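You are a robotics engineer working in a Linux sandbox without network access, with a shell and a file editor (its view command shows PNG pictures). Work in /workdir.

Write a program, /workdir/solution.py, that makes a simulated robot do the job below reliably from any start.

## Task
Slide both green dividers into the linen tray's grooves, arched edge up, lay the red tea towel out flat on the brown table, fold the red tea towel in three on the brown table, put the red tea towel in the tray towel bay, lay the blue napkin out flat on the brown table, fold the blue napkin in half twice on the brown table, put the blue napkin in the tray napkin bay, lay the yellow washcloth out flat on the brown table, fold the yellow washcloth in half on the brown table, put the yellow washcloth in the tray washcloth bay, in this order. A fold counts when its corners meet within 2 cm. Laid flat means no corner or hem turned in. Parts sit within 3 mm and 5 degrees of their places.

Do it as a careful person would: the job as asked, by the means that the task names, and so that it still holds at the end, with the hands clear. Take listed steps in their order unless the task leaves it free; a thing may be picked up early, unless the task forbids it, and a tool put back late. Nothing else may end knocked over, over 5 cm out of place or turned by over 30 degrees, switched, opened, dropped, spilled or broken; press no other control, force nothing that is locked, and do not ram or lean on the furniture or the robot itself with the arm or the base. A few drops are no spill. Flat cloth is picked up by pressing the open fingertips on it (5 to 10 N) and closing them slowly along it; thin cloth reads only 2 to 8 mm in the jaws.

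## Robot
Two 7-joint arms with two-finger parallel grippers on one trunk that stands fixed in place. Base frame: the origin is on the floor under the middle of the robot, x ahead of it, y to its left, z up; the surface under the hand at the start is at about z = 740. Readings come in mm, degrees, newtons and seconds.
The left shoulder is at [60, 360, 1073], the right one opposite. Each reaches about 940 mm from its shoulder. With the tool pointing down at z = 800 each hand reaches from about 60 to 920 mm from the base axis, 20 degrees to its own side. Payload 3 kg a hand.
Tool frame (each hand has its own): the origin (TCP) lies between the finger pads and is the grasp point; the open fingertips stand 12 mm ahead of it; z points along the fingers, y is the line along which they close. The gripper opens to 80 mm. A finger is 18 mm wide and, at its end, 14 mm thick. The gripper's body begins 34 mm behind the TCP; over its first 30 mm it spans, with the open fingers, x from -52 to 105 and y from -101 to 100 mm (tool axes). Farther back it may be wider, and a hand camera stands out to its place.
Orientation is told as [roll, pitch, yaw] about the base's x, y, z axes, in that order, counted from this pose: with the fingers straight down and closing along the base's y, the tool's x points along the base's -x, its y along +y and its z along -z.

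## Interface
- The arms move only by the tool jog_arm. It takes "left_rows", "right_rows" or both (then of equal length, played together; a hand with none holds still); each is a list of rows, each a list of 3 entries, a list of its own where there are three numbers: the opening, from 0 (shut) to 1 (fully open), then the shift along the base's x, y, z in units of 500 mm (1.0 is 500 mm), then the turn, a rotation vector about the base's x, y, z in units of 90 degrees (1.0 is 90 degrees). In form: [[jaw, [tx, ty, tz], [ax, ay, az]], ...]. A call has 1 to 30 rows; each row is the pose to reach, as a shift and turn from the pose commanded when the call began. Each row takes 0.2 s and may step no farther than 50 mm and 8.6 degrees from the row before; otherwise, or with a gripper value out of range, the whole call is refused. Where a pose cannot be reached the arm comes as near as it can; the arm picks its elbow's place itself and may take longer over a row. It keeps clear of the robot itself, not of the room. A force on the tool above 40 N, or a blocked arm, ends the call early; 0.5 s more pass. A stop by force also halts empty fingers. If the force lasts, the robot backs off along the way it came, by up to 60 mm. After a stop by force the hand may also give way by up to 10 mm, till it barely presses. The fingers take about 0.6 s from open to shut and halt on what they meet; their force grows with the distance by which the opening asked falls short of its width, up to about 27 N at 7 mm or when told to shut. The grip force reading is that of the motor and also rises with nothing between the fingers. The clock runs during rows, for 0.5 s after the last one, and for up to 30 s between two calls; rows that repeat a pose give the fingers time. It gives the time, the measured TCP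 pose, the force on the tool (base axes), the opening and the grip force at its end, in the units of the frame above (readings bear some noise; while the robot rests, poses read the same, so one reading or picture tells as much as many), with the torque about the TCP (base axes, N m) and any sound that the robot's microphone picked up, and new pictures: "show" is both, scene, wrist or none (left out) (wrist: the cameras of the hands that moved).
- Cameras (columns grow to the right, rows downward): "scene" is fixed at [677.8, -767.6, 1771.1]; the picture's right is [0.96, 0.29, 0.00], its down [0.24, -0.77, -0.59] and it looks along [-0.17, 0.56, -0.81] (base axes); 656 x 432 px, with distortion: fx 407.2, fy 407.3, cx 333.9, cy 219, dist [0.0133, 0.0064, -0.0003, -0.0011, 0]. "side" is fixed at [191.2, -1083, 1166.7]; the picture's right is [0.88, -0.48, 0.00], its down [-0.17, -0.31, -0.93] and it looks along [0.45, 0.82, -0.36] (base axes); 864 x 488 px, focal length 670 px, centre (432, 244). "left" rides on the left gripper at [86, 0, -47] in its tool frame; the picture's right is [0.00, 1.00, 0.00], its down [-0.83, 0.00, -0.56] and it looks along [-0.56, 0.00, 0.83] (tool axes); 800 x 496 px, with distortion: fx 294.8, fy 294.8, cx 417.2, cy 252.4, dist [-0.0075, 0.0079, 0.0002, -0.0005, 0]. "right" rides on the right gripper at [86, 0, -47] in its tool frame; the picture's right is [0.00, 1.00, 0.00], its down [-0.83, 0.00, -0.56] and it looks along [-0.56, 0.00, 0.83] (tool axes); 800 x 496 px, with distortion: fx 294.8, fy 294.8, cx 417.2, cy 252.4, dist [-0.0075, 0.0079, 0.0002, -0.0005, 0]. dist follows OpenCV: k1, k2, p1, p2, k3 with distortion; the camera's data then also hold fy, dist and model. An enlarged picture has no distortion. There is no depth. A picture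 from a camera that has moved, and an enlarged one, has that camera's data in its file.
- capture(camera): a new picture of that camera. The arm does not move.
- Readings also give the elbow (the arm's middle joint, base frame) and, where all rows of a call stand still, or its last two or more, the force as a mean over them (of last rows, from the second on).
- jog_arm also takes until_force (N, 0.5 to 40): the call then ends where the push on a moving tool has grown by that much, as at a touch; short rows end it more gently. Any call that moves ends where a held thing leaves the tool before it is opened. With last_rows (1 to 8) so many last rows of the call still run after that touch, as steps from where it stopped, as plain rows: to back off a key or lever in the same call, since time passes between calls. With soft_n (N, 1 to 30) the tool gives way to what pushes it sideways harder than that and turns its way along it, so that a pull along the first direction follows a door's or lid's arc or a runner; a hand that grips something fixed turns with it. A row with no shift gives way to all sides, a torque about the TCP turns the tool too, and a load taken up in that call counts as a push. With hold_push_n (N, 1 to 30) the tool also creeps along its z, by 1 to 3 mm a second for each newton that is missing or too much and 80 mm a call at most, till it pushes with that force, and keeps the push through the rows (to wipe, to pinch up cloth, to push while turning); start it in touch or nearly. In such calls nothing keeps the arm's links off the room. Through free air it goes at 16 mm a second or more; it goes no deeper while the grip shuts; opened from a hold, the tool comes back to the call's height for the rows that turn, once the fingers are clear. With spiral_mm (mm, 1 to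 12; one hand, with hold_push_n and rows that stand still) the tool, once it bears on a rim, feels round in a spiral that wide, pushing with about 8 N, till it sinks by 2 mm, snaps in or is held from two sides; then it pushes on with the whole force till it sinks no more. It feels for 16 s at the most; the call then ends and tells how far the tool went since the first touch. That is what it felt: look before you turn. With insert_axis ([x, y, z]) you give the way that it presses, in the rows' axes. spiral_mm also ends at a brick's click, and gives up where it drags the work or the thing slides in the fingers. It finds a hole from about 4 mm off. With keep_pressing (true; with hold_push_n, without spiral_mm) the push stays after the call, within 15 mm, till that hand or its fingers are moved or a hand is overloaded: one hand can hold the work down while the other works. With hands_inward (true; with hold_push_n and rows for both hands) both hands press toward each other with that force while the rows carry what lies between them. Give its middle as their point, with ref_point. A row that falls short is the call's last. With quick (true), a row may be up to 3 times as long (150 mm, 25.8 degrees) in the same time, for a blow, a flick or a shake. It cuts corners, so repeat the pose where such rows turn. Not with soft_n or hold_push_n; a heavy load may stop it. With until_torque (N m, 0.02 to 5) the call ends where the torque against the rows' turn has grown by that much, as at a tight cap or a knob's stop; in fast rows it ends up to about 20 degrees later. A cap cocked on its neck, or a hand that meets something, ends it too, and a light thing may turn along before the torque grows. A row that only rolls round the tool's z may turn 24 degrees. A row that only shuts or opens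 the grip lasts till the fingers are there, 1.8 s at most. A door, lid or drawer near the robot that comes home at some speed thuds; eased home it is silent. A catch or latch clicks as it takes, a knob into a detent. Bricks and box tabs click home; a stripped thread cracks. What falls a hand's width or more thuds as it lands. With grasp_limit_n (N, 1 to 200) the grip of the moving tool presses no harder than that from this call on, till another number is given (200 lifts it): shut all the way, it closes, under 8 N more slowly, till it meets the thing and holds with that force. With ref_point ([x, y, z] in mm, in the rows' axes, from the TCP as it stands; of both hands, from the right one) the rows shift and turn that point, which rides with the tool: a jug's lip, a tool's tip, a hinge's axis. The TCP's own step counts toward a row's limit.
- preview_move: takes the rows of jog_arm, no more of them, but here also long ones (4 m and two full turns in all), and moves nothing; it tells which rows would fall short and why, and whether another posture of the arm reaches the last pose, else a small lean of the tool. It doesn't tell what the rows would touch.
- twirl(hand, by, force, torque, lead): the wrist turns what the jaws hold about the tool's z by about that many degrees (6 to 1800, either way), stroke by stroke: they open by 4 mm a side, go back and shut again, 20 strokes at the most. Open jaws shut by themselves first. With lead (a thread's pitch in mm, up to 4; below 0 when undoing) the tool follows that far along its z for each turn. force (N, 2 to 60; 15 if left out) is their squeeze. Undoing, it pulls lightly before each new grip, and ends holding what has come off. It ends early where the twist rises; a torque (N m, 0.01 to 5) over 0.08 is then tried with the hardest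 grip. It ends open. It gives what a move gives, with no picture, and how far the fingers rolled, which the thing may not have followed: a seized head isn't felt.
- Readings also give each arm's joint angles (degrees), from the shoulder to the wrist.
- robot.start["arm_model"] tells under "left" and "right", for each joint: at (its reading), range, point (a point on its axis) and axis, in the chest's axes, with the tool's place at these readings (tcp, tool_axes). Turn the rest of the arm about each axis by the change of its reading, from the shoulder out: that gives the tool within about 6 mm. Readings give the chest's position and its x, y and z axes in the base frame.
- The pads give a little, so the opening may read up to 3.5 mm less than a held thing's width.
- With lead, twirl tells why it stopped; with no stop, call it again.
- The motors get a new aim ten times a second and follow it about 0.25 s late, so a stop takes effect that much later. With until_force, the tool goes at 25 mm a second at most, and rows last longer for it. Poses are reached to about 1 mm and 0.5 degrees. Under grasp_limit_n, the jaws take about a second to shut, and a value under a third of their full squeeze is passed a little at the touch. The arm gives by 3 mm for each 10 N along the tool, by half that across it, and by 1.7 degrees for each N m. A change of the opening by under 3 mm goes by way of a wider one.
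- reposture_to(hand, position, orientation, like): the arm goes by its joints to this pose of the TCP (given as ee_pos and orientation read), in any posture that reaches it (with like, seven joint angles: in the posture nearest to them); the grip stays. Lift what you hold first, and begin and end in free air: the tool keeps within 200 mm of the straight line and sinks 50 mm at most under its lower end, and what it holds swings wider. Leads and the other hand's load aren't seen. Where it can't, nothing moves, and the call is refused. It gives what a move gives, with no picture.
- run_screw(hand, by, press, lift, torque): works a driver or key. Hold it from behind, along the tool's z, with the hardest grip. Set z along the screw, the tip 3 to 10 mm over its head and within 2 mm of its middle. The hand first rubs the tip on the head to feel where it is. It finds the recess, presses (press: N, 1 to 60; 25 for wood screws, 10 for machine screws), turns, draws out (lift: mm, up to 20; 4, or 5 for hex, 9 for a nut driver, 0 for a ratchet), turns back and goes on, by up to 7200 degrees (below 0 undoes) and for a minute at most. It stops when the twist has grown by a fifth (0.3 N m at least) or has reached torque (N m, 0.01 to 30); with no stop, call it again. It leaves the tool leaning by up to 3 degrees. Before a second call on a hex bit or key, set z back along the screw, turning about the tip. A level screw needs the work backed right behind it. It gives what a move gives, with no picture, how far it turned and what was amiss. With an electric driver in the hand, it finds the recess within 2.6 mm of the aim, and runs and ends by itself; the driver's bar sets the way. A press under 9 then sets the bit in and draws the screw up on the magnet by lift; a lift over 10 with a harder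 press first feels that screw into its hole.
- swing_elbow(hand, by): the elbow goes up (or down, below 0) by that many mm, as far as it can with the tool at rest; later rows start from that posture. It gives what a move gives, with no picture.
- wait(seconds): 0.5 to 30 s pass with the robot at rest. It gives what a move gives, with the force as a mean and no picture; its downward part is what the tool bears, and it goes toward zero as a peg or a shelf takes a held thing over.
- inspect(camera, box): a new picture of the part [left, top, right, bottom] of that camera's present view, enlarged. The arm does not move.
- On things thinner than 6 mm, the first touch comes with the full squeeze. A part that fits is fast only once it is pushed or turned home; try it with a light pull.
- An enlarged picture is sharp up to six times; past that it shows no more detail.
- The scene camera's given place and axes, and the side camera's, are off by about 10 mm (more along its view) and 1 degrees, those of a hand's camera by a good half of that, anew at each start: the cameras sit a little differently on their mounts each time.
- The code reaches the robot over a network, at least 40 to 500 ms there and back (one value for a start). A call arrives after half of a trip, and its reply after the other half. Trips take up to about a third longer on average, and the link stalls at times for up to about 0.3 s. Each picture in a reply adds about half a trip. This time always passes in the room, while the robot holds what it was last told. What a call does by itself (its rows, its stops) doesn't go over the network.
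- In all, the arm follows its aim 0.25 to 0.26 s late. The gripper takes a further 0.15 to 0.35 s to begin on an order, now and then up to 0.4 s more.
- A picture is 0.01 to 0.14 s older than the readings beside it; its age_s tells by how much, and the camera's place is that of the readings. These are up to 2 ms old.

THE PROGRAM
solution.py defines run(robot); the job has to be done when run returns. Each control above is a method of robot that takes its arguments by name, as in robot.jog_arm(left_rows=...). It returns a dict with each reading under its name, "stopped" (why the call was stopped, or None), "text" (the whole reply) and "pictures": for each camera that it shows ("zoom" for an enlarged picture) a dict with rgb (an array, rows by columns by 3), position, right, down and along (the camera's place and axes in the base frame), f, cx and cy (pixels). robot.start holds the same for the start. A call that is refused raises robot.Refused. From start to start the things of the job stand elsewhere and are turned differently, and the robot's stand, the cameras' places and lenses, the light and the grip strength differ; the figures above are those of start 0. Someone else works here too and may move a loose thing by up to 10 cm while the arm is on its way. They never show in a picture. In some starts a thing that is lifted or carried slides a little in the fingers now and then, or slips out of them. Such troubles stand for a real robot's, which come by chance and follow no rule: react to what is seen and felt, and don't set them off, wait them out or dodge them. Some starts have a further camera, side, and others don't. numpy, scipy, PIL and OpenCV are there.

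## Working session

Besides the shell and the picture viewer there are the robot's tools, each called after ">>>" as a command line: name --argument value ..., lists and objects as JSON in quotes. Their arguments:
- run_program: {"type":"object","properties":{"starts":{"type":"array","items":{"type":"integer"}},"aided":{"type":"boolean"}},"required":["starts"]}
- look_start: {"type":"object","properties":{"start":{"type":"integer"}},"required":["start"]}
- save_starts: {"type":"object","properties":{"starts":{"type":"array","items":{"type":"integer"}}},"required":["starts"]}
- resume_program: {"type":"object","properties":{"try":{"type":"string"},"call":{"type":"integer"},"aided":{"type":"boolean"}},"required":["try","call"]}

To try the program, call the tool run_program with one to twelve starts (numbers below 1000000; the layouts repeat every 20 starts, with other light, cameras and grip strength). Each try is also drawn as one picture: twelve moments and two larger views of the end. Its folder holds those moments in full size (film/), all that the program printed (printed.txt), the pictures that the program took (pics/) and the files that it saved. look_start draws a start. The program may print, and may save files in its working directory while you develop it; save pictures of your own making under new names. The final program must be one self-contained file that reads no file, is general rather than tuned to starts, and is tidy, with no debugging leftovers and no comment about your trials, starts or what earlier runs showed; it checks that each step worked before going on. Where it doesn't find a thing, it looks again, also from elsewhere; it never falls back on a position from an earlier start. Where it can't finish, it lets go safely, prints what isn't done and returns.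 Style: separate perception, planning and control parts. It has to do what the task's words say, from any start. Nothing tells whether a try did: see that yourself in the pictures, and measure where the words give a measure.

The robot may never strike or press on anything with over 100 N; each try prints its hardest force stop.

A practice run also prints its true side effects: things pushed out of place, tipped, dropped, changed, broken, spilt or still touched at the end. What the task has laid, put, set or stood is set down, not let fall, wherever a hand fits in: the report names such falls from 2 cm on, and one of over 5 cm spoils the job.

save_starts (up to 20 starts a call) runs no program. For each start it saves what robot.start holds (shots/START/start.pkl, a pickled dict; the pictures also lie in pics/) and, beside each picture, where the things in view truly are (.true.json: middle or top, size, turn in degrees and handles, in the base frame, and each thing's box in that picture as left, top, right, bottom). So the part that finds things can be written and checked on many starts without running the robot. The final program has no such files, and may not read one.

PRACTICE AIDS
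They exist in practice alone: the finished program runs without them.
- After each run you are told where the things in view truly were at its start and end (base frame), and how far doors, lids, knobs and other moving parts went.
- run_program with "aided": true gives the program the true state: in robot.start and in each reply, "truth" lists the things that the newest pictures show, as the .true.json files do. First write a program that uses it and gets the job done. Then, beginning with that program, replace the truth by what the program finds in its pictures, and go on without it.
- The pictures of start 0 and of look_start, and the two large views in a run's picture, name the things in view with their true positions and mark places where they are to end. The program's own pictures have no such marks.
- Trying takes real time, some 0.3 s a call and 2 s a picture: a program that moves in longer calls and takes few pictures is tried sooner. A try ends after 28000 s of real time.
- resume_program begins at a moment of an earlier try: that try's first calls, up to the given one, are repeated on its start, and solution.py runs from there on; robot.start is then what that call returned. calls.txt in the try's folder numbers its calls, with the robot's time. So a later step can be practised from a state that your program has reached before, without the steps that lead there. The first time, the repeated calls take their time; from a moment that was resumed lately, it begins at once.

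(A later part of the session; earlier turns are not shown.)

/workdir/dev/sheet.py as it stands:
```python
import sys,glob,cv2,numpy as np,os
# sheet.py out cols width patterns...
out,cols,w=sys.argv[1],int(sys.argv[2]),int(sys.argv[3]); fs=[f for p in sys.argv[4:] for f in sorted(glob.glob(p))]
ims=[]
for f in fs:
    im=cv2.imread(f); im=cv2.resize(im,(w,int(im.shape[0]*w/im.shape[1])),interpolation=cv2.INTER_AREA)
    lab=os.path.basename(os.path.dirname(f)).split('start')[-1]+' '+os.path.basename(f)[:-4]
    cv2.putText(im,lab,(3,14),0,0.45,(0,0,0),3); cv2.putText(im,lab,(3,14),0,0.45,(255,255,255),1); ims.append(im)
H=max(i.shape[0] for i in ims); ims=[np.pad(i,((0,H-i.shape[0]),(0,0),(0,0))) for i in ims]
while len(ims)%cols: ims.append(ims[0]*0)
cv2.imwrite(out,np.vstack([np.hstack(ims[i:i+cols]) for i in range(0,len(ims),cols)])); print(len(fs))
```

```bash
cd /workdir && cat src/j_cloth.py src/k_linen.py src/z_job.py
```

```text
# ======================================================================================
# Control: handling cloth
# ======================================================================================

ASIDE = {"left": Pose(vec(300, 480, 1090), tool(-45)), "right": Pose(vec(300, -480, 1090), tool(45))}


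class ClothHands:
    """The elementary moves on cloth: look, pinch, let go, trail, spread and turn over."""

    OPENING, SWEEP, PRESS = 36.0, 1.0, 7.0
    WIPE, GAP = 0.0, 4.0

    def __init__(self, arms, scene):
        self.arms, self.scene, self.z = arms, scene, scene.table_z
        self.places = {}

    # Looking.

    def outline_in(self, view, cloth, around):
        plan = Plan(view, around, 430, self.z + cloth.thick)
        x, y = np.moveaxis(plan.xy, -1, 0)
        area = (x > self.scene.near_x + 3) & (x < self.scene.near_x + 690) & (y < self.scene.wall_y - 4)
        mask = cloth_mask(plan, cloth.colour, area & (y > self.scene.tray.middle[1] + TRAY_WIDTH / 2 + 12))
        return None if mask is None else Outline(plan, mask)

    def view_of(self, spot, yaw=0):
        hand = "left" if spot[1] > -60 else "right"
        target = lifted((spot[0], min(spot[1], self.scene.wall_y - 190)), self.z)
        pose = viewpoint(target + 110 * lifted(toward(yaw), 0), 500, yaw, 24)
        if not feasible(hand, pose):
            pose = overhead(hand, target, 500, yaw, 20)
        self.work({hand: [Step(*pose, FULL_OPENING)]}, hold=2)
        return self.arms.view(hand, 0.95)

    def look(self, cloth):
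        """The cloth's whole outline, from above where it was last seen or put, or else elsewhere."""
        near = self.scene.near_x
        spot, others = self.places[cloth], [vec(near + 200, 100), vec(near + 380, 380), vec(near + 250, -200)]
        for attempt in range(7):
            outline = self.outline_in(self.view_of(spot, -90 * (attempt % 3 == 2)), cloth, spot)
            if outline and not outline.cut_off:
                self.places[cloth] = outline.centre
                return outline
            spot = outline.box().mean(0) if outline else others[attempt % 3]
        raise Unfinished(f"the {cloth.name} was not found")

    # Holding.

    def work(self, paths, **options):
        """Moves these hands while an idle one goes out of their way."""
        count = len(next(iter(paths.values())))
        idle = {hand: [Step(*ASIDE[hand], FULL_OPENING)] * count for hand in HANDS
                if hand not in paths and size(self.arms.aim[hand].at - ASIDE[hand].at) > 20}
        return self.arms.move({**paths, **idle}, **options)

    def holding(self, hands):
        return all(0.7 < self.arms.width(hand) < 22 for hand in hands)

    def pinch(self, grips):
        """Presses the fingertips down and sweeps the outer one along the table to the inner one."""
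        arms, opening = self.arms, self.OPENING

        def poses(left_open, height):
            return {hand: Pose(grip.pose.at - lifted(grip.pinch.inward, 0) * (
                opening / 2 - self.SWEEP * (opening - left_open) / 2) + height * UP, grip.pose.axes)
                    for hand, grip in grips.items()}

        def stage(height):
            return {hand: Step(*leaning(hand, pose) if height > 60 else pose, opening)
                    for hand, pose in poses(opening, height).items()}

        if not (self.work(in_step(stage(130))) and arms.move(in_step(stage(50), stage(9)), step=30, hold=1)):
            self.let_go(grips)
            return False
        closing = [{hand: Step(lifted(pose.at, arms.aim[hand].at[2]), None, max(left_open, 0))
                    for hand, pose in poses(min(left_open + opening / 6, opening), 0).items()}
                   for left_open in opening * vec(6, 6, 6, 6, 5, 4, 3, 2, 1, 0, -1) / 6]
        if not arms.move(in_step(*closing), hold=1, hold_push_n=self.PRESS, insert_axis=[0, 0, -1]):
            arms.move({hand: [Step(opening=0)] for hand in grips}, hold=1)
        if not self.holding(grips):
            self.let_go(grips)
        return self.holding(grips)

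    def let_go(self, hands, onward=None):
        """Opens the hands and lifts them, after a stroke onward that tips the held hem over."""
        arms = self.arms
        arms.move({hand: [Step(opening=self.OPENING)] for hand in hands})
        shift = lifted(self.WIPE * onward, 0) if onward is not None else np.zeros(3)
        arms.move({hand: [Step(arms.aim[hand].at + shift), Step(arms.aim[hand].at + shift + 25 * UP),
                          leaning(hand, Pose(arms.aim[hand].at + shift + 110 * UP, arms.aim[hand].axes))]
                   for hand in hands}, step=30)

    def carry(self, paths, **options):
        """Moves hands that hold cloth; if one loses it, the others put it down."""
        if self.arms.move(paths, **options) and self.holding(paths):
            return True
        self.arms.move({hand: [leaning(hand, Pose(lifted(self.arms.aim[hand].at, self.z + 90),
                                                  self.arms.aim[hand].axes), 20)] for hand in paths})
        self.let_go(paths)
        return False

    def one_grip(self, pinch):
        """The grip of the hand that reaches a pinch better, by that hand's name; or None."""
        if pinch.at[1] > self.scene.wall_y - 125:
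            return None
        grips = {hand: plan_grip(hand, pinch, self.z) for hand in HANDS}
        hands = [hand for hand in HANDS if grips[hand]]
        hand = max(hands, key=lambda hand: reach_margin(hand, grips[hand].pose), default=None)
        return hand and {hand: grips[hand]}

    # Moves.

    def shift(self, cloth, grips, spot):
        """Lifts a heap of cloth and puts it down at a spot."""
        (hand, grip), = grips.items()
        if not self.pinch(grips):
            return False
        self.places[cloth] = spot
        path = [tip_pose(grip.pinch.at, self.z + 240, tool(grip.yaw)), tip_pose(spot, self.z + 240, tool(-90)),
                tip_pose(spot, self.z + 25, tool(-90))]
        if not self.carry({hand: [leaning(hand, pose) for pose in path]}):
            return False
        self.let_go(grips)
        return True

    def trail(self, cloth, grips):
        """Lets the cloth hang from one pinch and draws it out along the table's near side."""
        (hand, grip), = grips.items()
        if not self.pinch(grips):
            return False
        length, way = diagonal(cloth), vec(0, 1 if hand == "left" else -1)
        middle = self.places[cloth] = vec(self.scene.near_x + 135, 60)
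        end, yaw = middle + way * length / 2, -90 * way[1] - 45 * way[1]
        start = end - way * (length + 60)

        def at(xy, height, yaw=yaw):
            return leaning(hand, tip_pose(xy, self.z + height, tool(yaw)))

        if not (self.carry({hand: [at(grip.pinch.at, 0.7 * length, grip.yaw), at(start, length + 15)]}, hold=3)
                and self.carry({hand: [at(start + 60 * way, length - 35), at(end - 35 * way, 25), at(end, 5)]},
                               step=36)):
            return False
        self.let_go(grips, way)
        return True

    def spread(self, cloth, grips, slack):
        """Lifts the cloth by two pinches, pulls them taut and lays it down toward the robot."""
        arms, scene = self.arms, self.scene
        if not self.pinch(grips):
            return False
        left, right = (arms.pose(hand).at[:2] for hand in HANDS)
        span, bearing = size(left - right), heading(left - right)
        drop = cloth.length if span < 1.15 * cloth.width else cloth.width
        breadth = max(span + 22, cloth.width)
        end = vec(scene.near_x + 48, min(scene.rest_y + 20 + breadth / 2, scene.wall_y - 240 - breadth / 2))
        self.places[cloth] = end + (drop / 2 - BITE, 0)

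        def at(run, height, span, tilt):
            return pair_steps(grips, end + (run, 0), self.z + height, span, tilt=tilt)

        run = next(run for run in np.arange(1.3 * drop + 60, 0, -10) if all(
            reach_margin(hand, pose) > 12 for hand, pose in at(run, drop + 20, span + slack, 35).items()))
        up = pair_steps(grips, (left + right) / 2, self.z + 0.6 * drop, span - 12, bearing)
        over = pair_steps(grips, ((left + right) / 2 + end + (run, 0)) / 2, self.z + drop + 20, span - 12,
                          (bearing + 90) / 2, 15)
        up, over = ({hand: leaning(hand, pose) for hand, pose in stage.items()} for stage in (up, over))
        if not self.carry(in_step(up, over, at(run, drop + 20, span - 12, 35)), step=40):
            return False
        arms.move(in_step(at(run, drop + 20, span + slack, 35)), step=5, until_force=3)
        span = arms.pose("left").at[1] - arms.pose("right").at[1] - 4
        if not self.carry(in_step(at(run, drop + 10, span, 35), at(run - 50, drop - 40, span, 35),
                                  at(45, 22, span, 12), at(0, self.GAP, span, 0)), step=34):
            return False
        self.let_go(grips, vec(-1, 0))
        return True

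    def turn_over(self, cloth, grips, targets, layers):
        """Carries pinched hem over to the targets, on a cloth that is so many layers thick there."""
        if not self.pinch(grips):
            return False
        end_z = self.z + layers * cloth.thick + self.GAP
        paths = {hand: [leaning(hand, tip_pose(xy, z, tool(grip.yaw)), 16)
                        for xy, z in fold_arc(self.arms.pose(hand).at[:2], targets[hand], self.z, end_z)]
                 for hand, grip in grips.items()}
        if not self.carry(paths, step=26, hold=1):
            return False
        self.let_go(grips, next(iter(grips.values())).pinch.inward)
        return True

# ======================================================================================
# Control: one cloth from heap to bay
# ======================================================================================

class Linen:
    """Spreads, folds and stows the cloths, judging each move by a new look."""

    def __init__(self, arms, scene):
        self.arms, self.scene, self.z = arms, scene, scene.table_z
        self.hands = ClothHands(arms, scene)
        self.waiting = list(CLOTHS)
        for cloth in CLOTHS:
            outline = self.hands.outline_in(scene.first_views["left"], cloth, SURVEY_AT["left"])
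            self.hands.places[cloth] = outline.centre if outline else SURVEY_AT["left"][:2]

    def make_room(self, cloth):
        """Moves the cloths that wait their turn to free spots along the wall."""
        scene, places = self.scene, self.hands.places
        for other in self.waiting:
            for _ in range(3):
                free = [spot for spot in (vec(scene.near_x + run, scene.wall_y - 135) for run in (430, 160))
                        if all(size(spot - places[one]) > 200 for one in self.waiting if one is not other)]
                if other is cloth or not free or places[other][1] > scene.wall_y - 185:
                    break
                outline = self.hands.look(other)
                deep = ndimage.distance_transform_edt(outline.mask) > 25
                spots = outline.plan.xy[deep]
                pinch = Pinch(spots[np.argmin(np.linalg.norm(spots - outline.centre, axis=1))], vec(1, 0))
                grip = plan_grip("left", pinch, self.z)
                if grip:
                    self.hands.shift(other, {"left": grip}, free[0])

    def flatten(self, cloth):
        last, stalls, best = None, 0, 0
        for _ in range(24):
            self.make_room(cloth)
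            outline = self.hands.look(cloth)
            if is_flat(outline, cloth):
                return outline
            stalls, best = (0, outline.area) if outline.area > 1.05 * best else (stalls + 1, best)
            if stalls > 2:
                stalls = best = 0
                last = self.draw_out(cloth, outline, None)
            else:
                last = self.open_out(cloth, outline, last)
        raise Unfinished(f"the {cloth.name} would not lie flat")

    def open_out(self, cloth, outline, last):
        for hem in find_hems(outline, cloth):
            if hem.score < (0.35 if last == "trail" else 0.2):
                break
            grips = plan_pair((hem_pinch(outline, hem.first, 1), hem_pinch(outline, hem.second, -1)), self.z)
            if grips:
                return "hem" if self.hands.spread(cloth, grips, 30) else None
        a, b = far_ends(outline)
        if last == "trail" and size(a.at - b.at) > 0.68 * diagonal(cloth):
            grips = plan_pair(slant_pinches(outline, cloth), self.z)
            if grips:
                return "slant" if self.hands.spread(cloth, grips, 70) else last
        return self.draw_out(cloth, outline, last)

    def draw_out(self, cloth, outline, last):
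        for tip in sorted(outline.tips, key=lambda tip: -tip.trueness - size(tip.at - outline.centre) / 200):
            grips = self.hands.one_grip(tip_pinch(outline, tip))
            if grips:
                return "trail" if self.hands.trail(cloth, grips) else None
        raise Unfinished(f"the {cloth.name} lies out of reach")

    def fold(self, cloth, outline, way, share, layers):
        """Turns the hem that lies farthest along a way over, by a share of the cloth's extent."""
        corners = outline.corners()
        k = max(range(4), key=lambda k: (corners[k - 1].at + corners[k].at) @ way)
        before, a, b, after = (corners[(k + n) % 4] for n in (-2, -1, 0, 1))
        a_to, b_to = a.at + share * (before.at - a.at), b.at + share * (after.at - b.at)
        if size(a.at - b.at) > 170:
            grips = plan_pair((hem_pinch(outline, a, 1), hem_pinch(outline, b, -1)), self.z)
        else:
            grips = self.hands.one_grip(middle_pinch(outline, a, b))
        along, along_to = unit(b.at - a.at), unit(b_to - a_to)
        targets = {hand: (a_to + b_to) / 2 + (grip.pinch.at - (a.at + b.at) / 2) @ along * along_to
                   - LANDING * BITE * left_of(along_to) for hand, grip in grips.items()}
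        return self.hands.turn_over(cloth, grips, targets, layers)


LANDING = 1.0


def is_flat(outline, cloth):
    corners = outline.corners()
    sides = [size(corners[k].at - corners[k - 1].at) for k in range(4)]
    if cloth.length > cloth.width:
        sides = np.roll(sides, 1 - np.argmax(sides) % 2)
    return (min(tip.trueness for tip in corners) > 0.3
            and abs(np.array(sides) - (cloth.width, cloth.length) * 2).max() < 14)

def run(robot):
    arms = Arms(robot)
    scene = Scene(arms)
    scene.survey()
    arms.go("left", HOME["left"])
    DividerFitter(arms, scene).fit_both()
```

```bash
cd /workdir && cat src/i_dividers.py dev/debug.py dev/dbg2.py dev/dc.py dev/x2.py dev/build.sh dev/ev.sh dev/dry.py dev/dv.py
```

```text
# ======================================================================================
# Control: the dividers
# ======================================================================================

class DividerFitter:
    """Takes the dividers from wherever they are and slides them into the grooves."""

    HEIGHT, ZOOM = 260, 0.72

    def __init__(self, arms, scene):
        self.arms, self.scene = arms, scene
        self.floor_z = scene.table_z + TRAY_FLOOR
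        self.rim_z = scene.table_z + TRAY_RIM
        self.carry_z = self.rim_z + 35
        self.clear_spot = vec(scene.near_x + 160, -20)
        self.filled = []
        self.hints = [spot for spot, _ in GreenShapes(scene.first_views["right"]).patches(self.rim_z)]

    def fit_both(self):
        for side in (1, -1):
            for attempt in range(10):
                occupants = self.look_at_groove(side, attempt)
                if occupants is None:
                    continue
                if any(is_seated(divider, self.scene.tray, side, self.floor_z) for divider in occupants):
                    self.filled.append(side)
                    break
                held = self.take(occupants[0] if occupants else self.find_loose())
                if held:
                    self.insert(held, side)
            else:
                raise Unfinished("a divider would not go into its groove")

    # Looking.

    def measure(self, spot, angle, view=None, variant=0):
        """The dividers near a spot, from a view straight down and one from either side."""
        target, yaw = lifted(spot, self.rim_z), 90 + angle % 180
        view = view or self.arms.view_from("right", overhead("right", target, self.HEIGHT, yaw), self.ZOOM)
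        slanted = [viewpoint(target, self.HEIGHT, yaw + flip, pitch)
                   for flip in (0, 180) for pitch in ((10, 54), (54, 10))[variant % 2]]
        slanted = min(slanted, key=lambda pose: (not feasible("right", pose), reach_margin("right", pose) < 40))
        return find_dividers([view, self.arms.view_from("right", slanted, self.ZOOM)], self.rim_z - 10)

    def look_at_groove(self, side, variant):
        """The dividers in or over a groove; None if something green there can't be made out."""
        view = self.scene.view_tray(lambda tray: tray.groove(side), self.HEIGHT, self.ZOOM)
        tray = self.scene.tray
        line = lifted(tray.place(np.stack(np.meshgrid(side * GROOVE_AT + np.arange(-6, 7, 3),
                                                      np.arange(-140, 141, 4)), -1)), self.rim_z)
        if GreenShapes(view).share(line.reshape(-1, 3)) < 0.02:
            return []
        found = self.measure(tray.groove(side), tray.angle + 90, view, variant)
        return [divider for divider in found if self.is_loose(divider)] or None

    def is_loose(self, divider):
        return not any(is_seated(divider, self.scene.tray, side, self.floor_z) for side in self.filled)

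    def loose_patches(self, view):
        tray = self.scene.tray
        return [(spot, angle) for spot, angle in GreenShapes(view).patches(self.rim_z)
                if size(spot - view.at[:2]) < 420
                and not any(size(spot - tray.groove(side)) < 20
                            and abs(toward(angle) @ tray.along) < 0.06 for side in self.filled)]

    def find_loose(self):
        """The pose of a divider that is in no groove yet; a standing one if there is one."""
        places = self.hints[:1] + [self.clear_spot + (220, -120), self.scene.tray.middle, self.clear_spot]
        for variant, place in enumerate(places):
            view = self.arms.view_from("right", overhead("right", lifted(place, self.rim_z), 330, 180))
            for spot in sorted(self.loose_patches(view), key=lambda patch: size(patch[0] - place) > 120):
                found = list(filter(self.is_loose, self.measure(*spot, variant=variant)))
                if found:
                    found.sort(key=lambda divider: (not is_standing(divider), divider.at[0]))
                    self.hints = [divider.at[:2] for divider in found[1:]]
                    if self.scene.rest_y is None:
                        self.scene.rest_y = rest_border(found)
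                    return found[0]
        raise Unfinished("a divider was not found")

    # Handling.

    def grip(self, hand, grasp, divider, opening):
        """Closes a hand on the divider; gives the divider's pose in the tool's frame, or None."""
        arms = self.arms
        arms.move({hand: [raised(grasp, 110), Step(*raised(grasp, 45), opening)]}, hold=1)
        arms.settle(hand, raised(grasp, 45), within=1.5)
        if arms.go(hand, grasp, step=6, hold=1, until_force=8) or size(arms.pose(hand).at - grasp.at) < 5:
            arms.go(hand, opening=0, hold=2)
            if arms.width(hand) > 6:
                return held_pose(arms.pose(hand), divider, arms.width(hand))
        self.let_go(hand, opening)
        return None

    def let_go(self, hand, opening):
        self.arms.go(hand, opening=opening, hold=1)
        self.arms.rise([hand], 90)

    def lift(self, hand, divider):
        """Raises the held divider clear of rest and tray; False if it slipped out."""
        foot_z = (divider.at + divider_corners() @ divider.axes.T)[:, 2].min()
        self.arms.rise([hand], max(self.carry_z - foot_z, 20), step=20, hold=1)
        return self.still_held(hand)

    def still_held(self, hand):
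        if self.arms.width(hand) > 6:
            return True
        self.hints.insert(0, self.arms.pose(hand).at[:2])
        self.arms.rise([hand], 60)
        return False

    def take(self, divider):
        """Gets a divider upright into the right hand, or at least one step nearer to that."""
        table_z = self.scene.table_z
        if is_standing(divider):
            held = self.grip("right", top_grasp(divider), divider, 30)
            return held if held and self.lift("right", divider) else None
        if abs(divider.axes[2, 0]) > 0.99 and size(divider.at[:2] - self.clear_spot) < 40:
            grasp = end_grasp(divider, table_z)
            if feasible("left", grasp) and grasp.axes[0, 1] > 0.7:
                return self.hand_over(divider, grasp)
        grasp = crosswise_grasp(divider, table_z)
        goal = divider_on_table(divider, self.clear_spot, table_z)
        grasp = min((grasp, flipped(grasp)), key=lambda pose: max(
            abs(twist("right", pose)), abs(twist("right", compose(goal, compose(inverse(divider), pose))))))
        held = self.grip("right", grasp, divider, 76)
        if held and self.lift("right", divider):
            self.set_down(held)
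        return None

    def set_down(self, held):
        """Puts the right hand's divider on the bare table, to be measured and taken anew."""
        arms = self.arms
        goal = divider_on_table(compose(arms.pose("right"), held), self.clear_spot, self.scene.table_z)
        pose = compose(goal, inverse(held))
        arms.move({"right": [raised(pose, 110), raised(pose, 60)]})
        if self.still_held("right"):
            arms.go("right", raised(pose, 4), step=6, until_force=4)
            arms.push_down("right", 5, 8)
            self.let_go("right", min(arms.width("right") + 30, FULL_OPENING))
            self.hints.insert(0, self.clear_spot)

    def hand_over(self, divider, grasp):
        """The left hand stands a flat divider up in the air, and the right takes it from above."""
        arms = self.arms
        arms.go("right", Pose(lifted(self.clear_spot + (60, -300), self.rim_z + 250), tool(90)))
        held, taken = self.grip("left", grasp, divider, 76), None
        if held and self.lift("left", divider):
            offer = Pose(lifted(self.clear_spot + (110, 92), self.scene.table_z + 150), tool(-90, 0, 90))
            arms.move({"left": [Step(offer.at + (-60, 0, 20)), offer]}, hold=1)
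            if self.still_held("left"):
                upright = compose(arms.pose("left"), held)
                take = top_grasp(upright, shifts=(40,))
                taken = self.grip("right", take, upright, 40)
                if not taken:
                    arms.go("right", HOME["right"])
                    arms.move({"left": [Step(offer.at + (-60, 0, 20), grasp.axes), raised(grasp, 15)]})
                    arms.push_down("left", 5, 8)
                arms.go("left", opening=FULL_OPENING, hold=1)
                arms.go("left", Pose(arms.aim["left"].at - 70 * arms.aim["left"].axes[:, 2], None))
        arms.move({"left": [raised(arms.aim["left"], 80), HOME["left"]]})
        return taken

    def insert(self, held, side):
        """Sets the divider's right end into its groove, levels it and lets it slide home."""
        arms, tray = self.arms, self.scene.tray
        sense = np.sign(compose(arms.pose("right"), held).axes[1, 1])

        def hand_at(shift, foot, tilt):
            return compose(divider_over_groove(tray, side, sense, shift, self.rim_z + foot, tilt),
                           inverse(held))

        arms.move({"right": [hand_at(2, self.carry_z - self.rim_z, 0), hand_at(2, 14, 3)]}, hold=1)
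        if not self.still_held("right"):
            return
        arms.settle("right", hand_at(2, 14, 3))
        arms.move({"right": [hand_at(2, 2, 3), hand_at(-1, 2, 3), hand_at(-1, -2, 1.5), hand_at(-0.5, -6, 0)]},
                  step=3, soft_n=4)
        arms.push_down("right", 9, 12, soft_n=3)
        if not self.still_held("right"):
            return
        if arms.pose("right").at[2] - hand_at(0, self.floor_z - self.rim_z, 0).at[2] < 12:
            self.let_go("right", 30)
        else:
            arms.rise(["right"], 70, step=15)
            self.set_down(held)
# ---- dev harness
import pickle, sys, traceback, os
np.set_printoptions(precision=1,suppress=True,linewidth=200)
_LOG=[]
def log(*a):
    if not _LOG: _LOG.append(open('log.txt','w'))
    print(*a,file=_LOG[0],flush=True)
class Spy:
    def __init__(s,r): s.r=r; s.start=r.start; s.Refused=r.Refused; s.n=0; s.T={}
    def __getattr__(s,name):
        def f(**kw):
            r=getattr(s.r,name)(**kw); s.n+=1
            for t in r.get('truth') or []: s.T[t['name']]=t
            who=[]; fr=sys._getframe(1)
            while fr and len(who)<2:
                c=fr.f_code.co_name
                if c not in ('move','go','rise','view','picture','view_from','f','<listcomp>','<dictcomp>') and not c.startswith('_'): who.append(c)
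                fr=fr.f_back
            if 'left_ee_pos' in r:
                hs=[h for h in HANDS if h+'_rows' in kw] or HANDS
                log(f"[{s.n}] {'<'.join(who)} t={r['t']:.1f}",*[k[:4] for k in kw if 'rows' not in k],('STOP '+r['stopped'][8:75]) if r['stopped'] else '',*[f"{h[0]}:{r[h+'_ee_pos']}{r[h+'_orientation']} F{np.array(r[h+'_contact_force'])} w{r[h+'_gripper_width']}".replace(', ',',') for h in hs],*[(k+str(r[k]))[:150] for k in r if 'reach' in k or 'sound' in k or 'short' in k])
            else: log(f"[{s.n}] {name} {'<'.join(who)}")
            return r
        return f
def which(robot):
    return min(KEYS,key=lambda k:size(vec(*KEYS[k])-robot.start['right_ee_pos'][:2]))
def wrap(owner,name,after):
    g=owner[name] if isinstance(owner,dict) else getattr(owner,name)
    def _w(*a,**k):
        r=g(*a,**k); after(r,*a,**k); return r
    if isinstance(owner,dict): owner[name]=_w
    else: setattr(owner,name,_w)
SPY=[]
def dump(name,x): pickle.dump(x,open(f'{name}{SPY[0].n:03d}.pkl','wb'))
def _fd(r,views,z):
    for p in r: log('    DIV',p.at,'yaw %.1f'%((heading(p.axes[:,1]))%180-90),'arch',p.axes[:,2]*57.3)
wrap(globals(),'find_dividers',_fd)
wrap(globals(),'fit_tray',lambda r,*a: log('    TRAY',r and (r.middle,round(r.angle,2))))
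_run=run
def run(robot):
    s=Spy(robot); SPY.append(s)
    try: EXP(s,which(robot)) if 'EXP' in globals() else _run(s)
    except Exception: log(traceback.format_exc()); print(traceback.format_exc()[-300:])
# ---- cloth dev hooks
def snap(arms,hands,tag):
    for h in hands:
        p=SPY[0].r.inspect(camera=h,box=[267,230,567,416])['pictures']['zoom']
        cv2.imwrite(f'f{SPY[0].n:03d}_{tag}_{h[0]}.jpg',cv2.resize(p['rgb'][:,:,::-1],(400,248),interpolation=cv2.INTER_AREA))
LAST={}
def _looked(o,s,cloth):
    c=o.corners(); sides=[round(size(c[k].at-c[k-1].at)) for k in range(4)]
    H=find_hems(o,cloth)
    log('   LOOK',cloth.colour,'area %.3f'%(o.area/cloth.length/cloth.width),'sides',sides,'true',[round(t.trueness,2) for t in c],'hems',[round(h.score,2) for h in H[:3]],'at',o.centre)
    LAST.update(o=o,name=f'o{SPY[0].n:03d}.jpg',text=' '.join(map(str,sides)))
    draw(o,LAST['name'],text=LAST['text'])
    if SAVE: pickle.dump((cv2.imencode('.png',o.plan.rgb)[1],o.plan.origin,np.packbits(o.plan.seen),cloth.colour,s.scene.near_x,s.scene.wall_y),open(f'p{SPY[0].n:03d}.pkl','wb'))
SAVE=True; SNAP=False
wrap(ClothHands,'look',_looked)
def _pinched(r,s,grips):
    who=sys._getframe(2).f_code.co_name; P=[g.pinch for g in grips.values()]
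    log('   PINCH',who,r,[s.arms.width(h) for h in grips])
    if LAST: draw(LAST['o'],LAST['name'],marks=[p.at for p in P],lines=[(p.at,p.at-30*p.inward) for p in P],text=LAST['text']+' '+who[:6]+('' if r else ' X'))
wrap(ClothHands,'pinch',_pinched)
def quick_scene(robot):
    arms=Arms(robot); scene=Scene(arms); scene.survey()
    arms.go("left", HOME["left"]); DividerFitter(arms, scene).fit_both()
    log('scene',scene.table_z,scene.near_x,scene.wall_y,scene.rest_y)
    return arms,scene
def truth(cloth):
    t=SPY[0].T.get(cloth.name); log('   TRUTH',{k:v for k,v in t.items() if k not in('name','box')})
def draw(o,name=None,marks=(),lines=(),text=''):
    im=o.plan.rgb[:,:,::-1].copy(); im[~o.plan.seen]//=3
    P=lambda xy: tuple(int(v) for v in np.round(o.plan.pixel(xy)))
    cv2.polylines(im,[np.round(o.plan.pixel(o.points)).astype(np.int32)],True,(0,255,0),1)
    for c in o.tips:
        cv2.circle(im,P(c.at),3,(255,255,0),1)
        if c.trueness>0.05 or c.angle<80: cv2.putText(im,f"{c.angle:.0f}/{c.trueness:.1f}",tuple(np.array(P(c.at-c.inward*20))-[30,-5]),0,0.55,(255,255,255),1,cv2.LINE_AA)
    for p in marks: cv2.circle(im,P(p),7,(255,0,255),2)
    for a,b in lines: cv2.line(im,P(a),P(b),(255,0,255),3)
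    q=np.array(P(o.centre))+300; im=np.pad(im,((300,300),(300,300),(0,0)))[q[1]-250:q[1]+250,q[0]-280:q[0]+280].copy()
    cv2.putText(im,text,(5,490),0,0.8,(0,0,0),4,cv2.LINE_AA); cv2.putText(im,text,(5,490),0,0.8,(255,255,255),2,cv2.LINE_AA)
    if name: cv2.imwrite(name,im)
    return im
def tile(ims,cols,w):
    ims=[cv2.resize(i,(w,w*ims[0].shape[0]//ims[0].shape[1]),interpolation=cv2.INTER_AREA) for i in ims]
    ims+=[ims[0]*0]*(-len(ims)%cols)
    return np.vstack([np.hstack(ims[k:k+cols]) for k in range(0,len(ims),cols)])
def EXP(robot,key):
    global BITE
    cloth=CLOTHS[key%3]; var=(key//3)%4
    BITE,ClothHands.OPENING,ClothHands.SWEEP=[(22,36,1),(14,26,1),(30,40,0),(22,36,0)][var]
    ClothHands.WIPE=[0,0,0,20][var]
    arms,scene=quick_scene(robot); L=Linen(arms,scene); H=L.hands
    if key%3==2:
        for c in CLOTHS[:2]: L.waiting.remove(c)
        L.waiting=[CLOTHS[2],CLOTHS[1],CLOTHS[0]]
    if key%3==1: L.waiting=[CLOTHS[1],CLOTHS[0],CLOTHS[2]]
    lg=ClothHands.let_go
    def let_go(s,hands,onward=None):
        big=LAST and LAST['o'].area>0.6*cloth.length*cloth.width or LAST.get('fold')
        if big: snap(arms,list(hands)[:1],'held')
        lg(s,hands,onward)
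        if big: snap(arms,list(hands)[:1],'free')
    ClothHands.let_go=let_go
    lk=ClothHands.look; n=[0]
    def look(s,c):
        n[0]+=c is cloth
        if n[0]>9 and not LAST.get('fold'): raise Unfinished('enough')
        return lk(s,c)
    ClothHands.look=look
    global is_flat
    def is_flat(o,c):
        cs=o.corners(); b=o.box(); sides=sorted([size(b[0]-b[1]),size(b[1]-b[2])])
        ok=min(t.trueness for t in cs)>0.2 and o.area>0.94*sides[0]*sides[1] and sides[0]>0.93*c.width and sides[1]>0.9*c.length
        return ok and (c is not TOWEL or np.ptp(b[:,0])>np.ptp(b[:,1]))
    o=L.flatten(cloth); truth(cloth); LAST['fold']=1
    steps={TOWEL:[((1,0),2/3,1),((-1,0),1,2)],NAPKIN:[((1,0),1,1),((0,1),1,2)],WASHCLOTH:[((1,0),1,1)]}[cloth]
    for way,share,layers in steps:
        L.fold(cloth,o,vec(*way),share,layers); H.places[cloth]=o.centre; o=H.look(cloth); truth(cloth)
#!/bin/bash
# build.sh [experiment file]: dev build with logging
cd /workdir; cat src/*.py dev/keys.py dev/debug.py dev/dc.py dev/dbg2.py $@ > solution.py; python3 -m py_compile solution.py && python3 -m pyflakes solution.py 2>/dev/null | head -20
#!/bin/bash
# ev.sh run starts... : compact cloth events
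r=$1; shift
for s in $@; do echo "== $s"; sed -n '/^scene/,$p' runs/${r}_start$s/log.txt | python3 -c "
import sys,re
out=[];reach=0
for l in sys.stdin:
    l=l.strip()
    if l.startswith('LOOK'):
        m=re.match(r'LOOK (\w)\w+ area (\S+) sides (\[.*?\]) true (\[.*?\]) hems \[([\d.]*)',l); a=float(m[2])
        out.append(f'{m[1]}{a:.2f}'+(m[3].replace(' ','') if a>0.85 else ''))
    elif l.startswith('PINCH'): out.append(l[6:].replace('True ','').replace(' ','').replace('False','X'))
    elif 'out of reach' in l: out.append('REACH'+l.split()[0])
    elif 'STOP' in l and 'changed by' not in l: out.append('STOP'+l.split()[0]+('force' if 'limit' in l else 'left' if 'left the' in l else '?'))
    elif l.startswith('NOTE') : out.append('{'+l[5:]+'}')
    elif 'Unfinished:' in l or 'Error' in l: out.append(l[-70:])
    m=re.search(r' t=([\d.]+)',l)
    if m: t=m[1]
print(' '.join(out)[-${W:-900}:],'t='+t)"; done
# dry run of the cloth moves against a perfect fake robot, on a saved outline
import sys,pickle,glob,numpy as np
src=open('/workdir/solution.py').read(); exec(src)
os.chdir('/tmp')
class Fake:
    Refused=Exception
    def __init__(s):
        s.start=pickle.load(open('/workdir/shots/0/start.pkl','rb')); s.r=dict(s.start); s.P={h:Pose(vec(*s.start[h+'_ee_pos']),tool()) for h in HANDS}; s.worst=[]
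    def inspect(s,**kw): return {'pictures':{'zoom':s.start['pictures']['left']}}
    def jog_arm(s,**kw):
        n=0
        for h in HANDS:
            rows=kw.get(h+'_rows')
            if not rows: continue
            b=s.P[h]; prev=b; n=len(rows); assert n<=30
            for j,t,a in rows:
                p=Pose(b.at+500*vec(*t),Rotation.from_rotvec(vec(*a)*90,degrees=True).as_matrix()@b.axes)
                assert 0<=j<=1 and size(p.at-prev.at)<=50 and angle_of(p.axes@prev.axes.T)<=8.6,(j,size(p.at-prev.at),angle_of(p.axes@prev.axes.T)); prev=p
                if reach_margin(h,p)<3 or abs(twist(h,p))>158: s.worst.append((sys._getframe(3).f_code.co_name,h,p.at.round(),round(reach_margin(h,p)),round(twist(h,p))))
            s.P[h]=p; s.r[h+'_ee_pos']=p.at.tolist(); s.r[h+'_orientation']=Rotation.from_matrix(p.axes@np.diag([-1.,1,-1])).as_euler('xyz',degrees=True).tolist(); s.r[h+'_gripper_width']=max(80*j,2)
        s.r['t']+=0.2*n+0.8; s.r['stopped']=None
        return dict(s.r)
if __name__=='__main__':
  C={c.colour:c for c in CLOTHS}
  for f in sorted(glob.glob('/workdir/runs/005_start*/p*.pkl'))[::3]:
    fk=Fake(); sp=Spy(fk); SPY[:]=[sp]; arms=Arms(sp); sc=Scene(arms); sc.table_z,sc.near_x,sc.wall_y,sc.rest_y,sc.tray=740,300,628,-30,Tray((625,-480),0)
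    p,m,c,off,colour=pickle.load(open(f,'rb')); sc.first_views['left']=View(p,m); L=Linen(arms,sc); cl=C[colour]
    o=L.hands.outline_in(View(p,m),cl,c); L.hands.view_of(o.centre); t0=fk.r['t']
    r=L.open_out(cl,o,'trail'); t1=fk.r['t']
    if o.area>0.85*cl.length*cl.width: L.fold(cl,o,vec(1,0),1,1)
    print(f[18:],colour,r,round(t1-t0),round(fk.r['t']-t1),len(fk.worst),min(fk.worst,key=lambda w:w[3]) if fk.worst else '')
import sys,pickle,glob
src=''.join(open(f).read() for f in sorted(glob.glob('/workdir/src/*.py')))
exec(src)
np.set_printoptions(precision=2,suppress=True,linewidth=200)
def load(f):
    vs=[]
    for d in pickle.load(open(f,'rb')):
        v=View.__new__(View); v.__dict__.update(d); vs.append(v)
    return vs
```

```bash
cd /workdir && ls runs | tail -30 && ls runs/009_start8 | head -50 && cat runs/009_start8/../009_start8/printed.txt | head -30
```

```text
007_start4
007_start5
007_start6
007_start7
007_start8
007_start9
008_start0
008_start1
008_start11
008_start12
008_start14
008_start15
008_start17
008_start19
008_start3
008_start7
008_start8
008_start9
009_start0
009_start1
009_start10
009_start11
009_start2
009_start3
009_start4
009_start5
009_start6
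009_start7
009_start8
009_start9
calls.txt
f177_held_l.jpg
f179_free_l.jpg
f186_held_l.jpg
f188_free_l.jpg
film
film.png
log.txt
o059.jpg
o064.jpg
o069.jpg
o074.jpg
o079.jpg
o084.jpg
o089.jpg
o096.jpg
o109.jpg
o118.jpg
o131.jpg
o139.jpg
o146.jpg
o154.jpg
o161.jpg
o170.jpg
o181.jpg
o190.jpg
p059.pkl
p064.pkl
p069.pkl
p074.pkl
p079.pkl
p084.pkl
p089.pkl
p096.pkl
p109.pkl
p118.pkl
p131.pkl
p139.pkl
p146.pkl
p154.pkl
p161.pkl
p170.pkl
p181.pkl
p190.pkl
pics
printed.txt
solution.py
```

View /workdir/start0/pics/000_scene.png

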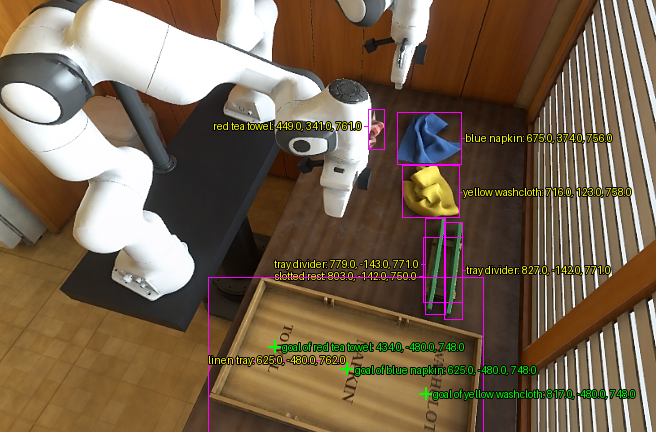

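```bash
cd /workdir && W=700 dev/ev.sh 009 0 1 2 3 4 5 6 7 8 9 10 11; python3 dev/sheet.py v/a.png 6 260 runs/009_start8/o*.jpg
```

```text
== 0
REACH[57] b0.39 REACH[59] shiftX[36.7] REACH[62] b0.38 REACH[64] shiftX[36.0] REACH[67] b0.38 REACH[69] shiftX[36.3] REACH[72] r0.18 REACH[74] trailX[36.6] REACH[77] b0.38 REACH[79] shiftX[36.1] REACH[82] b0.38 REACH[84] shiftX[36.4] REACH[87] b0.38 REACH[89] shiftX[36.7] REACH[92] REACH[94] REACH[96] REACH[98] REACH[100] REACH[102] REACH[104] <run_path>.Unfinished: the red tea towel was not found t=163.5
== 1
tX[35.9] REACH[257] r0.18 REACH[259] shiftX[35.5] REACH[262] r0.18 REACH[264] shiftX[36.1] REACH[267] b0.38 REACH[269] trailX[36.4] REACH[272] REACH[274] REACH[276] REACH[278] r0.18 REACH[280] shiftX[36.0] REACH[283] r0.18 REACH[285] shiftX[36.5] REACH[288] r0.18 REACH[290] shiftX[36.8] REACH[293] b0.38 REACH[295] trailX[36.0] REACH[298] REACH[300] REACH[302] r0.18 REACH[304] shiftX[36.0] REACH[307] r0.18 REACH[309] shiftX[36.2] REACH[312] r0.18 REACH[314] shiftX[36.0] REACH[317] b0.38 REACH[319] trailX[36.1] REACH[322] REACH[324] REACH[326] REACH[328] r0.18 REACH[330] shiftX[36.2] REACH[333] r0.18 REACH[335] shiftX[35.5] REACH[338] r0.18 REACH[340] shiftX[36.2] <run_path>.Unfinished: enough t=452.5
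== 2
[54] b0.38 REACH[56] shiftX[36.6] REACH[59] b0.37 REACH[61] shiftX[36.5] REACH[64] b0.37 REACH[66] shiftX[36.1] REACH[69] r0.18 REACH[71] shiftX[35.7] REACH[74] r0.18 REACH[76] shiftX[36.2] REACH[79] r0.18 REACH[81] shiftX[35.8] REACH[84] y0.42 REACH[86] trailX[35.6] REACH[89] REACH[91] b0.37 REACH[93] shiftX[36.3] REACH[96] REACH[98] REACH[100] REACH[102] b0.37 REACH[104] shiftX[36.5] REACH[107] REACH[109] REACH[111] REACH[113] b0.37 REACH[115] shiftX[36.1] REACH[118] REACH[120] REACH[122] r0.20 shift[5.5] y0.42 trailX[36.0] b0.38 shift[7.5] STOP[146]left y0.43 trail[1.9] STOP[155]left y0.48 trail[2.9] y0.57 spread[2.7,7.4] y1.07[257,269,259,261] turn_overX[35.6,36.0] y1.06[259,264,254,261] t=340.3
== 3
b0.38 shift[1.9] r0.18 trail[2.4] y0.42 shift[7.0] r0.31 spreadX[25.7,26.0] r0.30 spreadX[25.9,26.1] r0.30 spreadX[26.0,25.8] r0.30 trailX[26.0] r0.30 trailX[26.2] r0.30 trailX[26.0] r0.29 trailX[26.3] r0.29 trailX[26.2] <run_path>.Unfinished: enough t=322.8
== 4
r0.18 shift[7.0] b0.38 trailX[26.0] b0.40 trailX[26.0] b0.40 trailX[26.1] b0.40 trailX[26.0] b0.39 trailX[26.1] b0.39 trailX[25.9] b0.39 trailX[26.0] b0.39 trailX[25.7] b0.40 trail[1.7] y0.43 shift[8.4] <run_path>.Unfinished: enough t=350.2
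== 5
REACH[53] b0.38 REACH[55] shiftX[25.6] REACH[58] b0.37 REACH[60] shiftX[25.8] REACH[63] b0.37 REACH[65] shiftX[25.9] REACH[68] r0.17 REACH[70] shiftX[25.8] REACH[73] r0.17 REACH[75] shiftX[26.6] REACH[78] r0.17 REACH[80] shiftX[26.0] REACH[83] y0.43 REACH[85] trailX[25.5] REACH[88] REACH[90] REACH[92] REACH[94] REACH[96] REACH[98] REACH[100] b0.37 REACH[102] shiftX[26.1] REACH[105] REACH[107] REACH[109] b0.37 REACH[111] shiftX[26.5] REACH[114] REACH[116] REACH[118] REACH[120] REACH[122] REACH[124] REACH[126] b0.37 REACH[128] shiftX[25.9] REACH[131] REACH[133] REACH[135] REACH[137] REACH[139] REACH[141] REACH[143] <run_path>.Unfinished: the red tea towel was not found t=204.4
== 6
REACH[51] b0.39 REACH[53] shiftX[40.1] REACH[56] b0.39 REACH[58] shiftX[40.1] REACH[61] b0.38 REACH[63] shiftX[40.1] REACH[66] r0.18 REACH[68] trailX[40.0] REACH[71] b0.38 REACH[73] shiftX[39.9] REACH[76] b0.38 REACH[78] shiftX[39.9] REACH[81] b0.37 REACH[83] shiftX[40.2] REACH[86] REACH[88] REACH[90] REACH[92] REACH[94] REACH[96] REACH[98] <run_path>.Unfinished: the red tea towel was not found t=157.0
== 7
REACH[67] r0.19 REACH[69] shiftX[39.8] REACH[72] r0.18 REACH[74] shiftX[40.0] REACH[77] r0.18 REACH[79] shiftX[39.9] REACH[82] b0.37 REACH[84] trailX[40.0] REACH[87] r0.18 REACH[89] shiftX[40.0] REACH[92] r0.18 REACH[94] shiftX[40.3] REACH[97] REACH[99] REACH[101] REACH[103] r0.18 REACH[105] shiftX[40.1] REACH[108] b0.36 REACH[110] trailX[40.0] REACH[113] REACH[115] REACH[117] REACH[119] REACH[121] REACH[123] REACH[125] <run_path>.Unfinished: the red tea towel was not found t=198.6
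== 8
REACH[58] b0.38 REACH[60] shiftX[40.1] REACH[63] b0.37 REACH[65] shiftX[40.1] REACH[68] b0.36 REACH[70] shiftX[40.0] REACH[73] r0.18 REACH[75] shiftX[40.1] REACH[78] r0.18 REACH[80] shiftX[40.1] REACH[83] r0.18 REACH[85] shiftX[40.2] REACH[88] y0.43 REACH[90] trailX[40.0] REACH[93] REACH[95] b0.36 REACH[97] shiftX[40.2] REACH[100] REACH[102] REACH[104] REACH[106] REACH[108] b0.37 REACH[110] shiftX[39.8] REACH[113] REACH[115] REACH[117] b0.37 REACH[119] shiftX[40.3] REACH[122] REACH[124] REACH[126] r0.20 shift[7.5] y0.42 trailX[40.3] b0.38 shift[2.1] y0.45 trailX[40.0] y0.46 trail[3.4] y0.64 STOP[173]left spread[4.0,2.9] y1.06[256,259,262,268] STOP[184]left turn_over[3.4,3.8] y0.57 t=367.1
== 9
REACH[56] b0.38 REACH[58] shiftX[35.9] REACH[61] b0.37 REACH[63] shiftX[35.7] REACH[66] b0.37 REACH[68] shiftX[36.2] REACH[71] r0.17 REACH[73] trailX[36.4] REACH[76] b0.37 REACH[78] shiftX[35.8] REACH[81] b0.37 REACH[83] shiftX[35.6] REACH[86] b0.36 REACH[88] shiftX[36.0] REACH[91] REACH[93] REACH[95] REACH[97] REACH[99] REACH[101] REACH[103] <run_path>.Unfinished: the red tea towel was not found t=175.3
== 10
r0.18 shift[3.6] b0.39 trail[1.5] y0.43 shift[10.6] b0.35 spread[2.1,6.7] REACH[102] REACH[103] REACH[105] REACH[107] REACH[109] REACH[111] REACH[113] REACH[115] <run_path>.Unfinished: the blue napkin was not found t=252.1
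== 11
REACH[54] b0.38 REACH[56] shiftX[36.2] REACH[59] b0.38 REACH[61] shiftX[35.5] REACH[64] b0.38 REACH[66] shiftX[35.3] REACH[69] r0.17 REACH[71] shiftX[36.0] REACH[74] r0.17 REACH[76] shiftX[36.3] REACH[79] r0.17 REACH[81] shiftX[36.1] REACH[84] y0.44 REACH[86] trailX[36.3] REACH[89] REACH[91] REACH[93] REACH[95] REACH[97] REACH[99] REACH[101] b0.37 REACH[103] shiftX[36.2] REACH[106] REACH[108] REACH[110] REACH[112] b0.37 REACH[114] shiftX[35.4] REACH[117] REACH[119] REACH[121] REACH[123] REACH[125] b0.37 REACH[127] shiftX[36.6] REACH[130] REACH[132] REACH[134] REACH[136] REACH[138] REACH[140] REACH[142] <run_path>.Unfinished: the red tea towel was not found t=188.4
18
```

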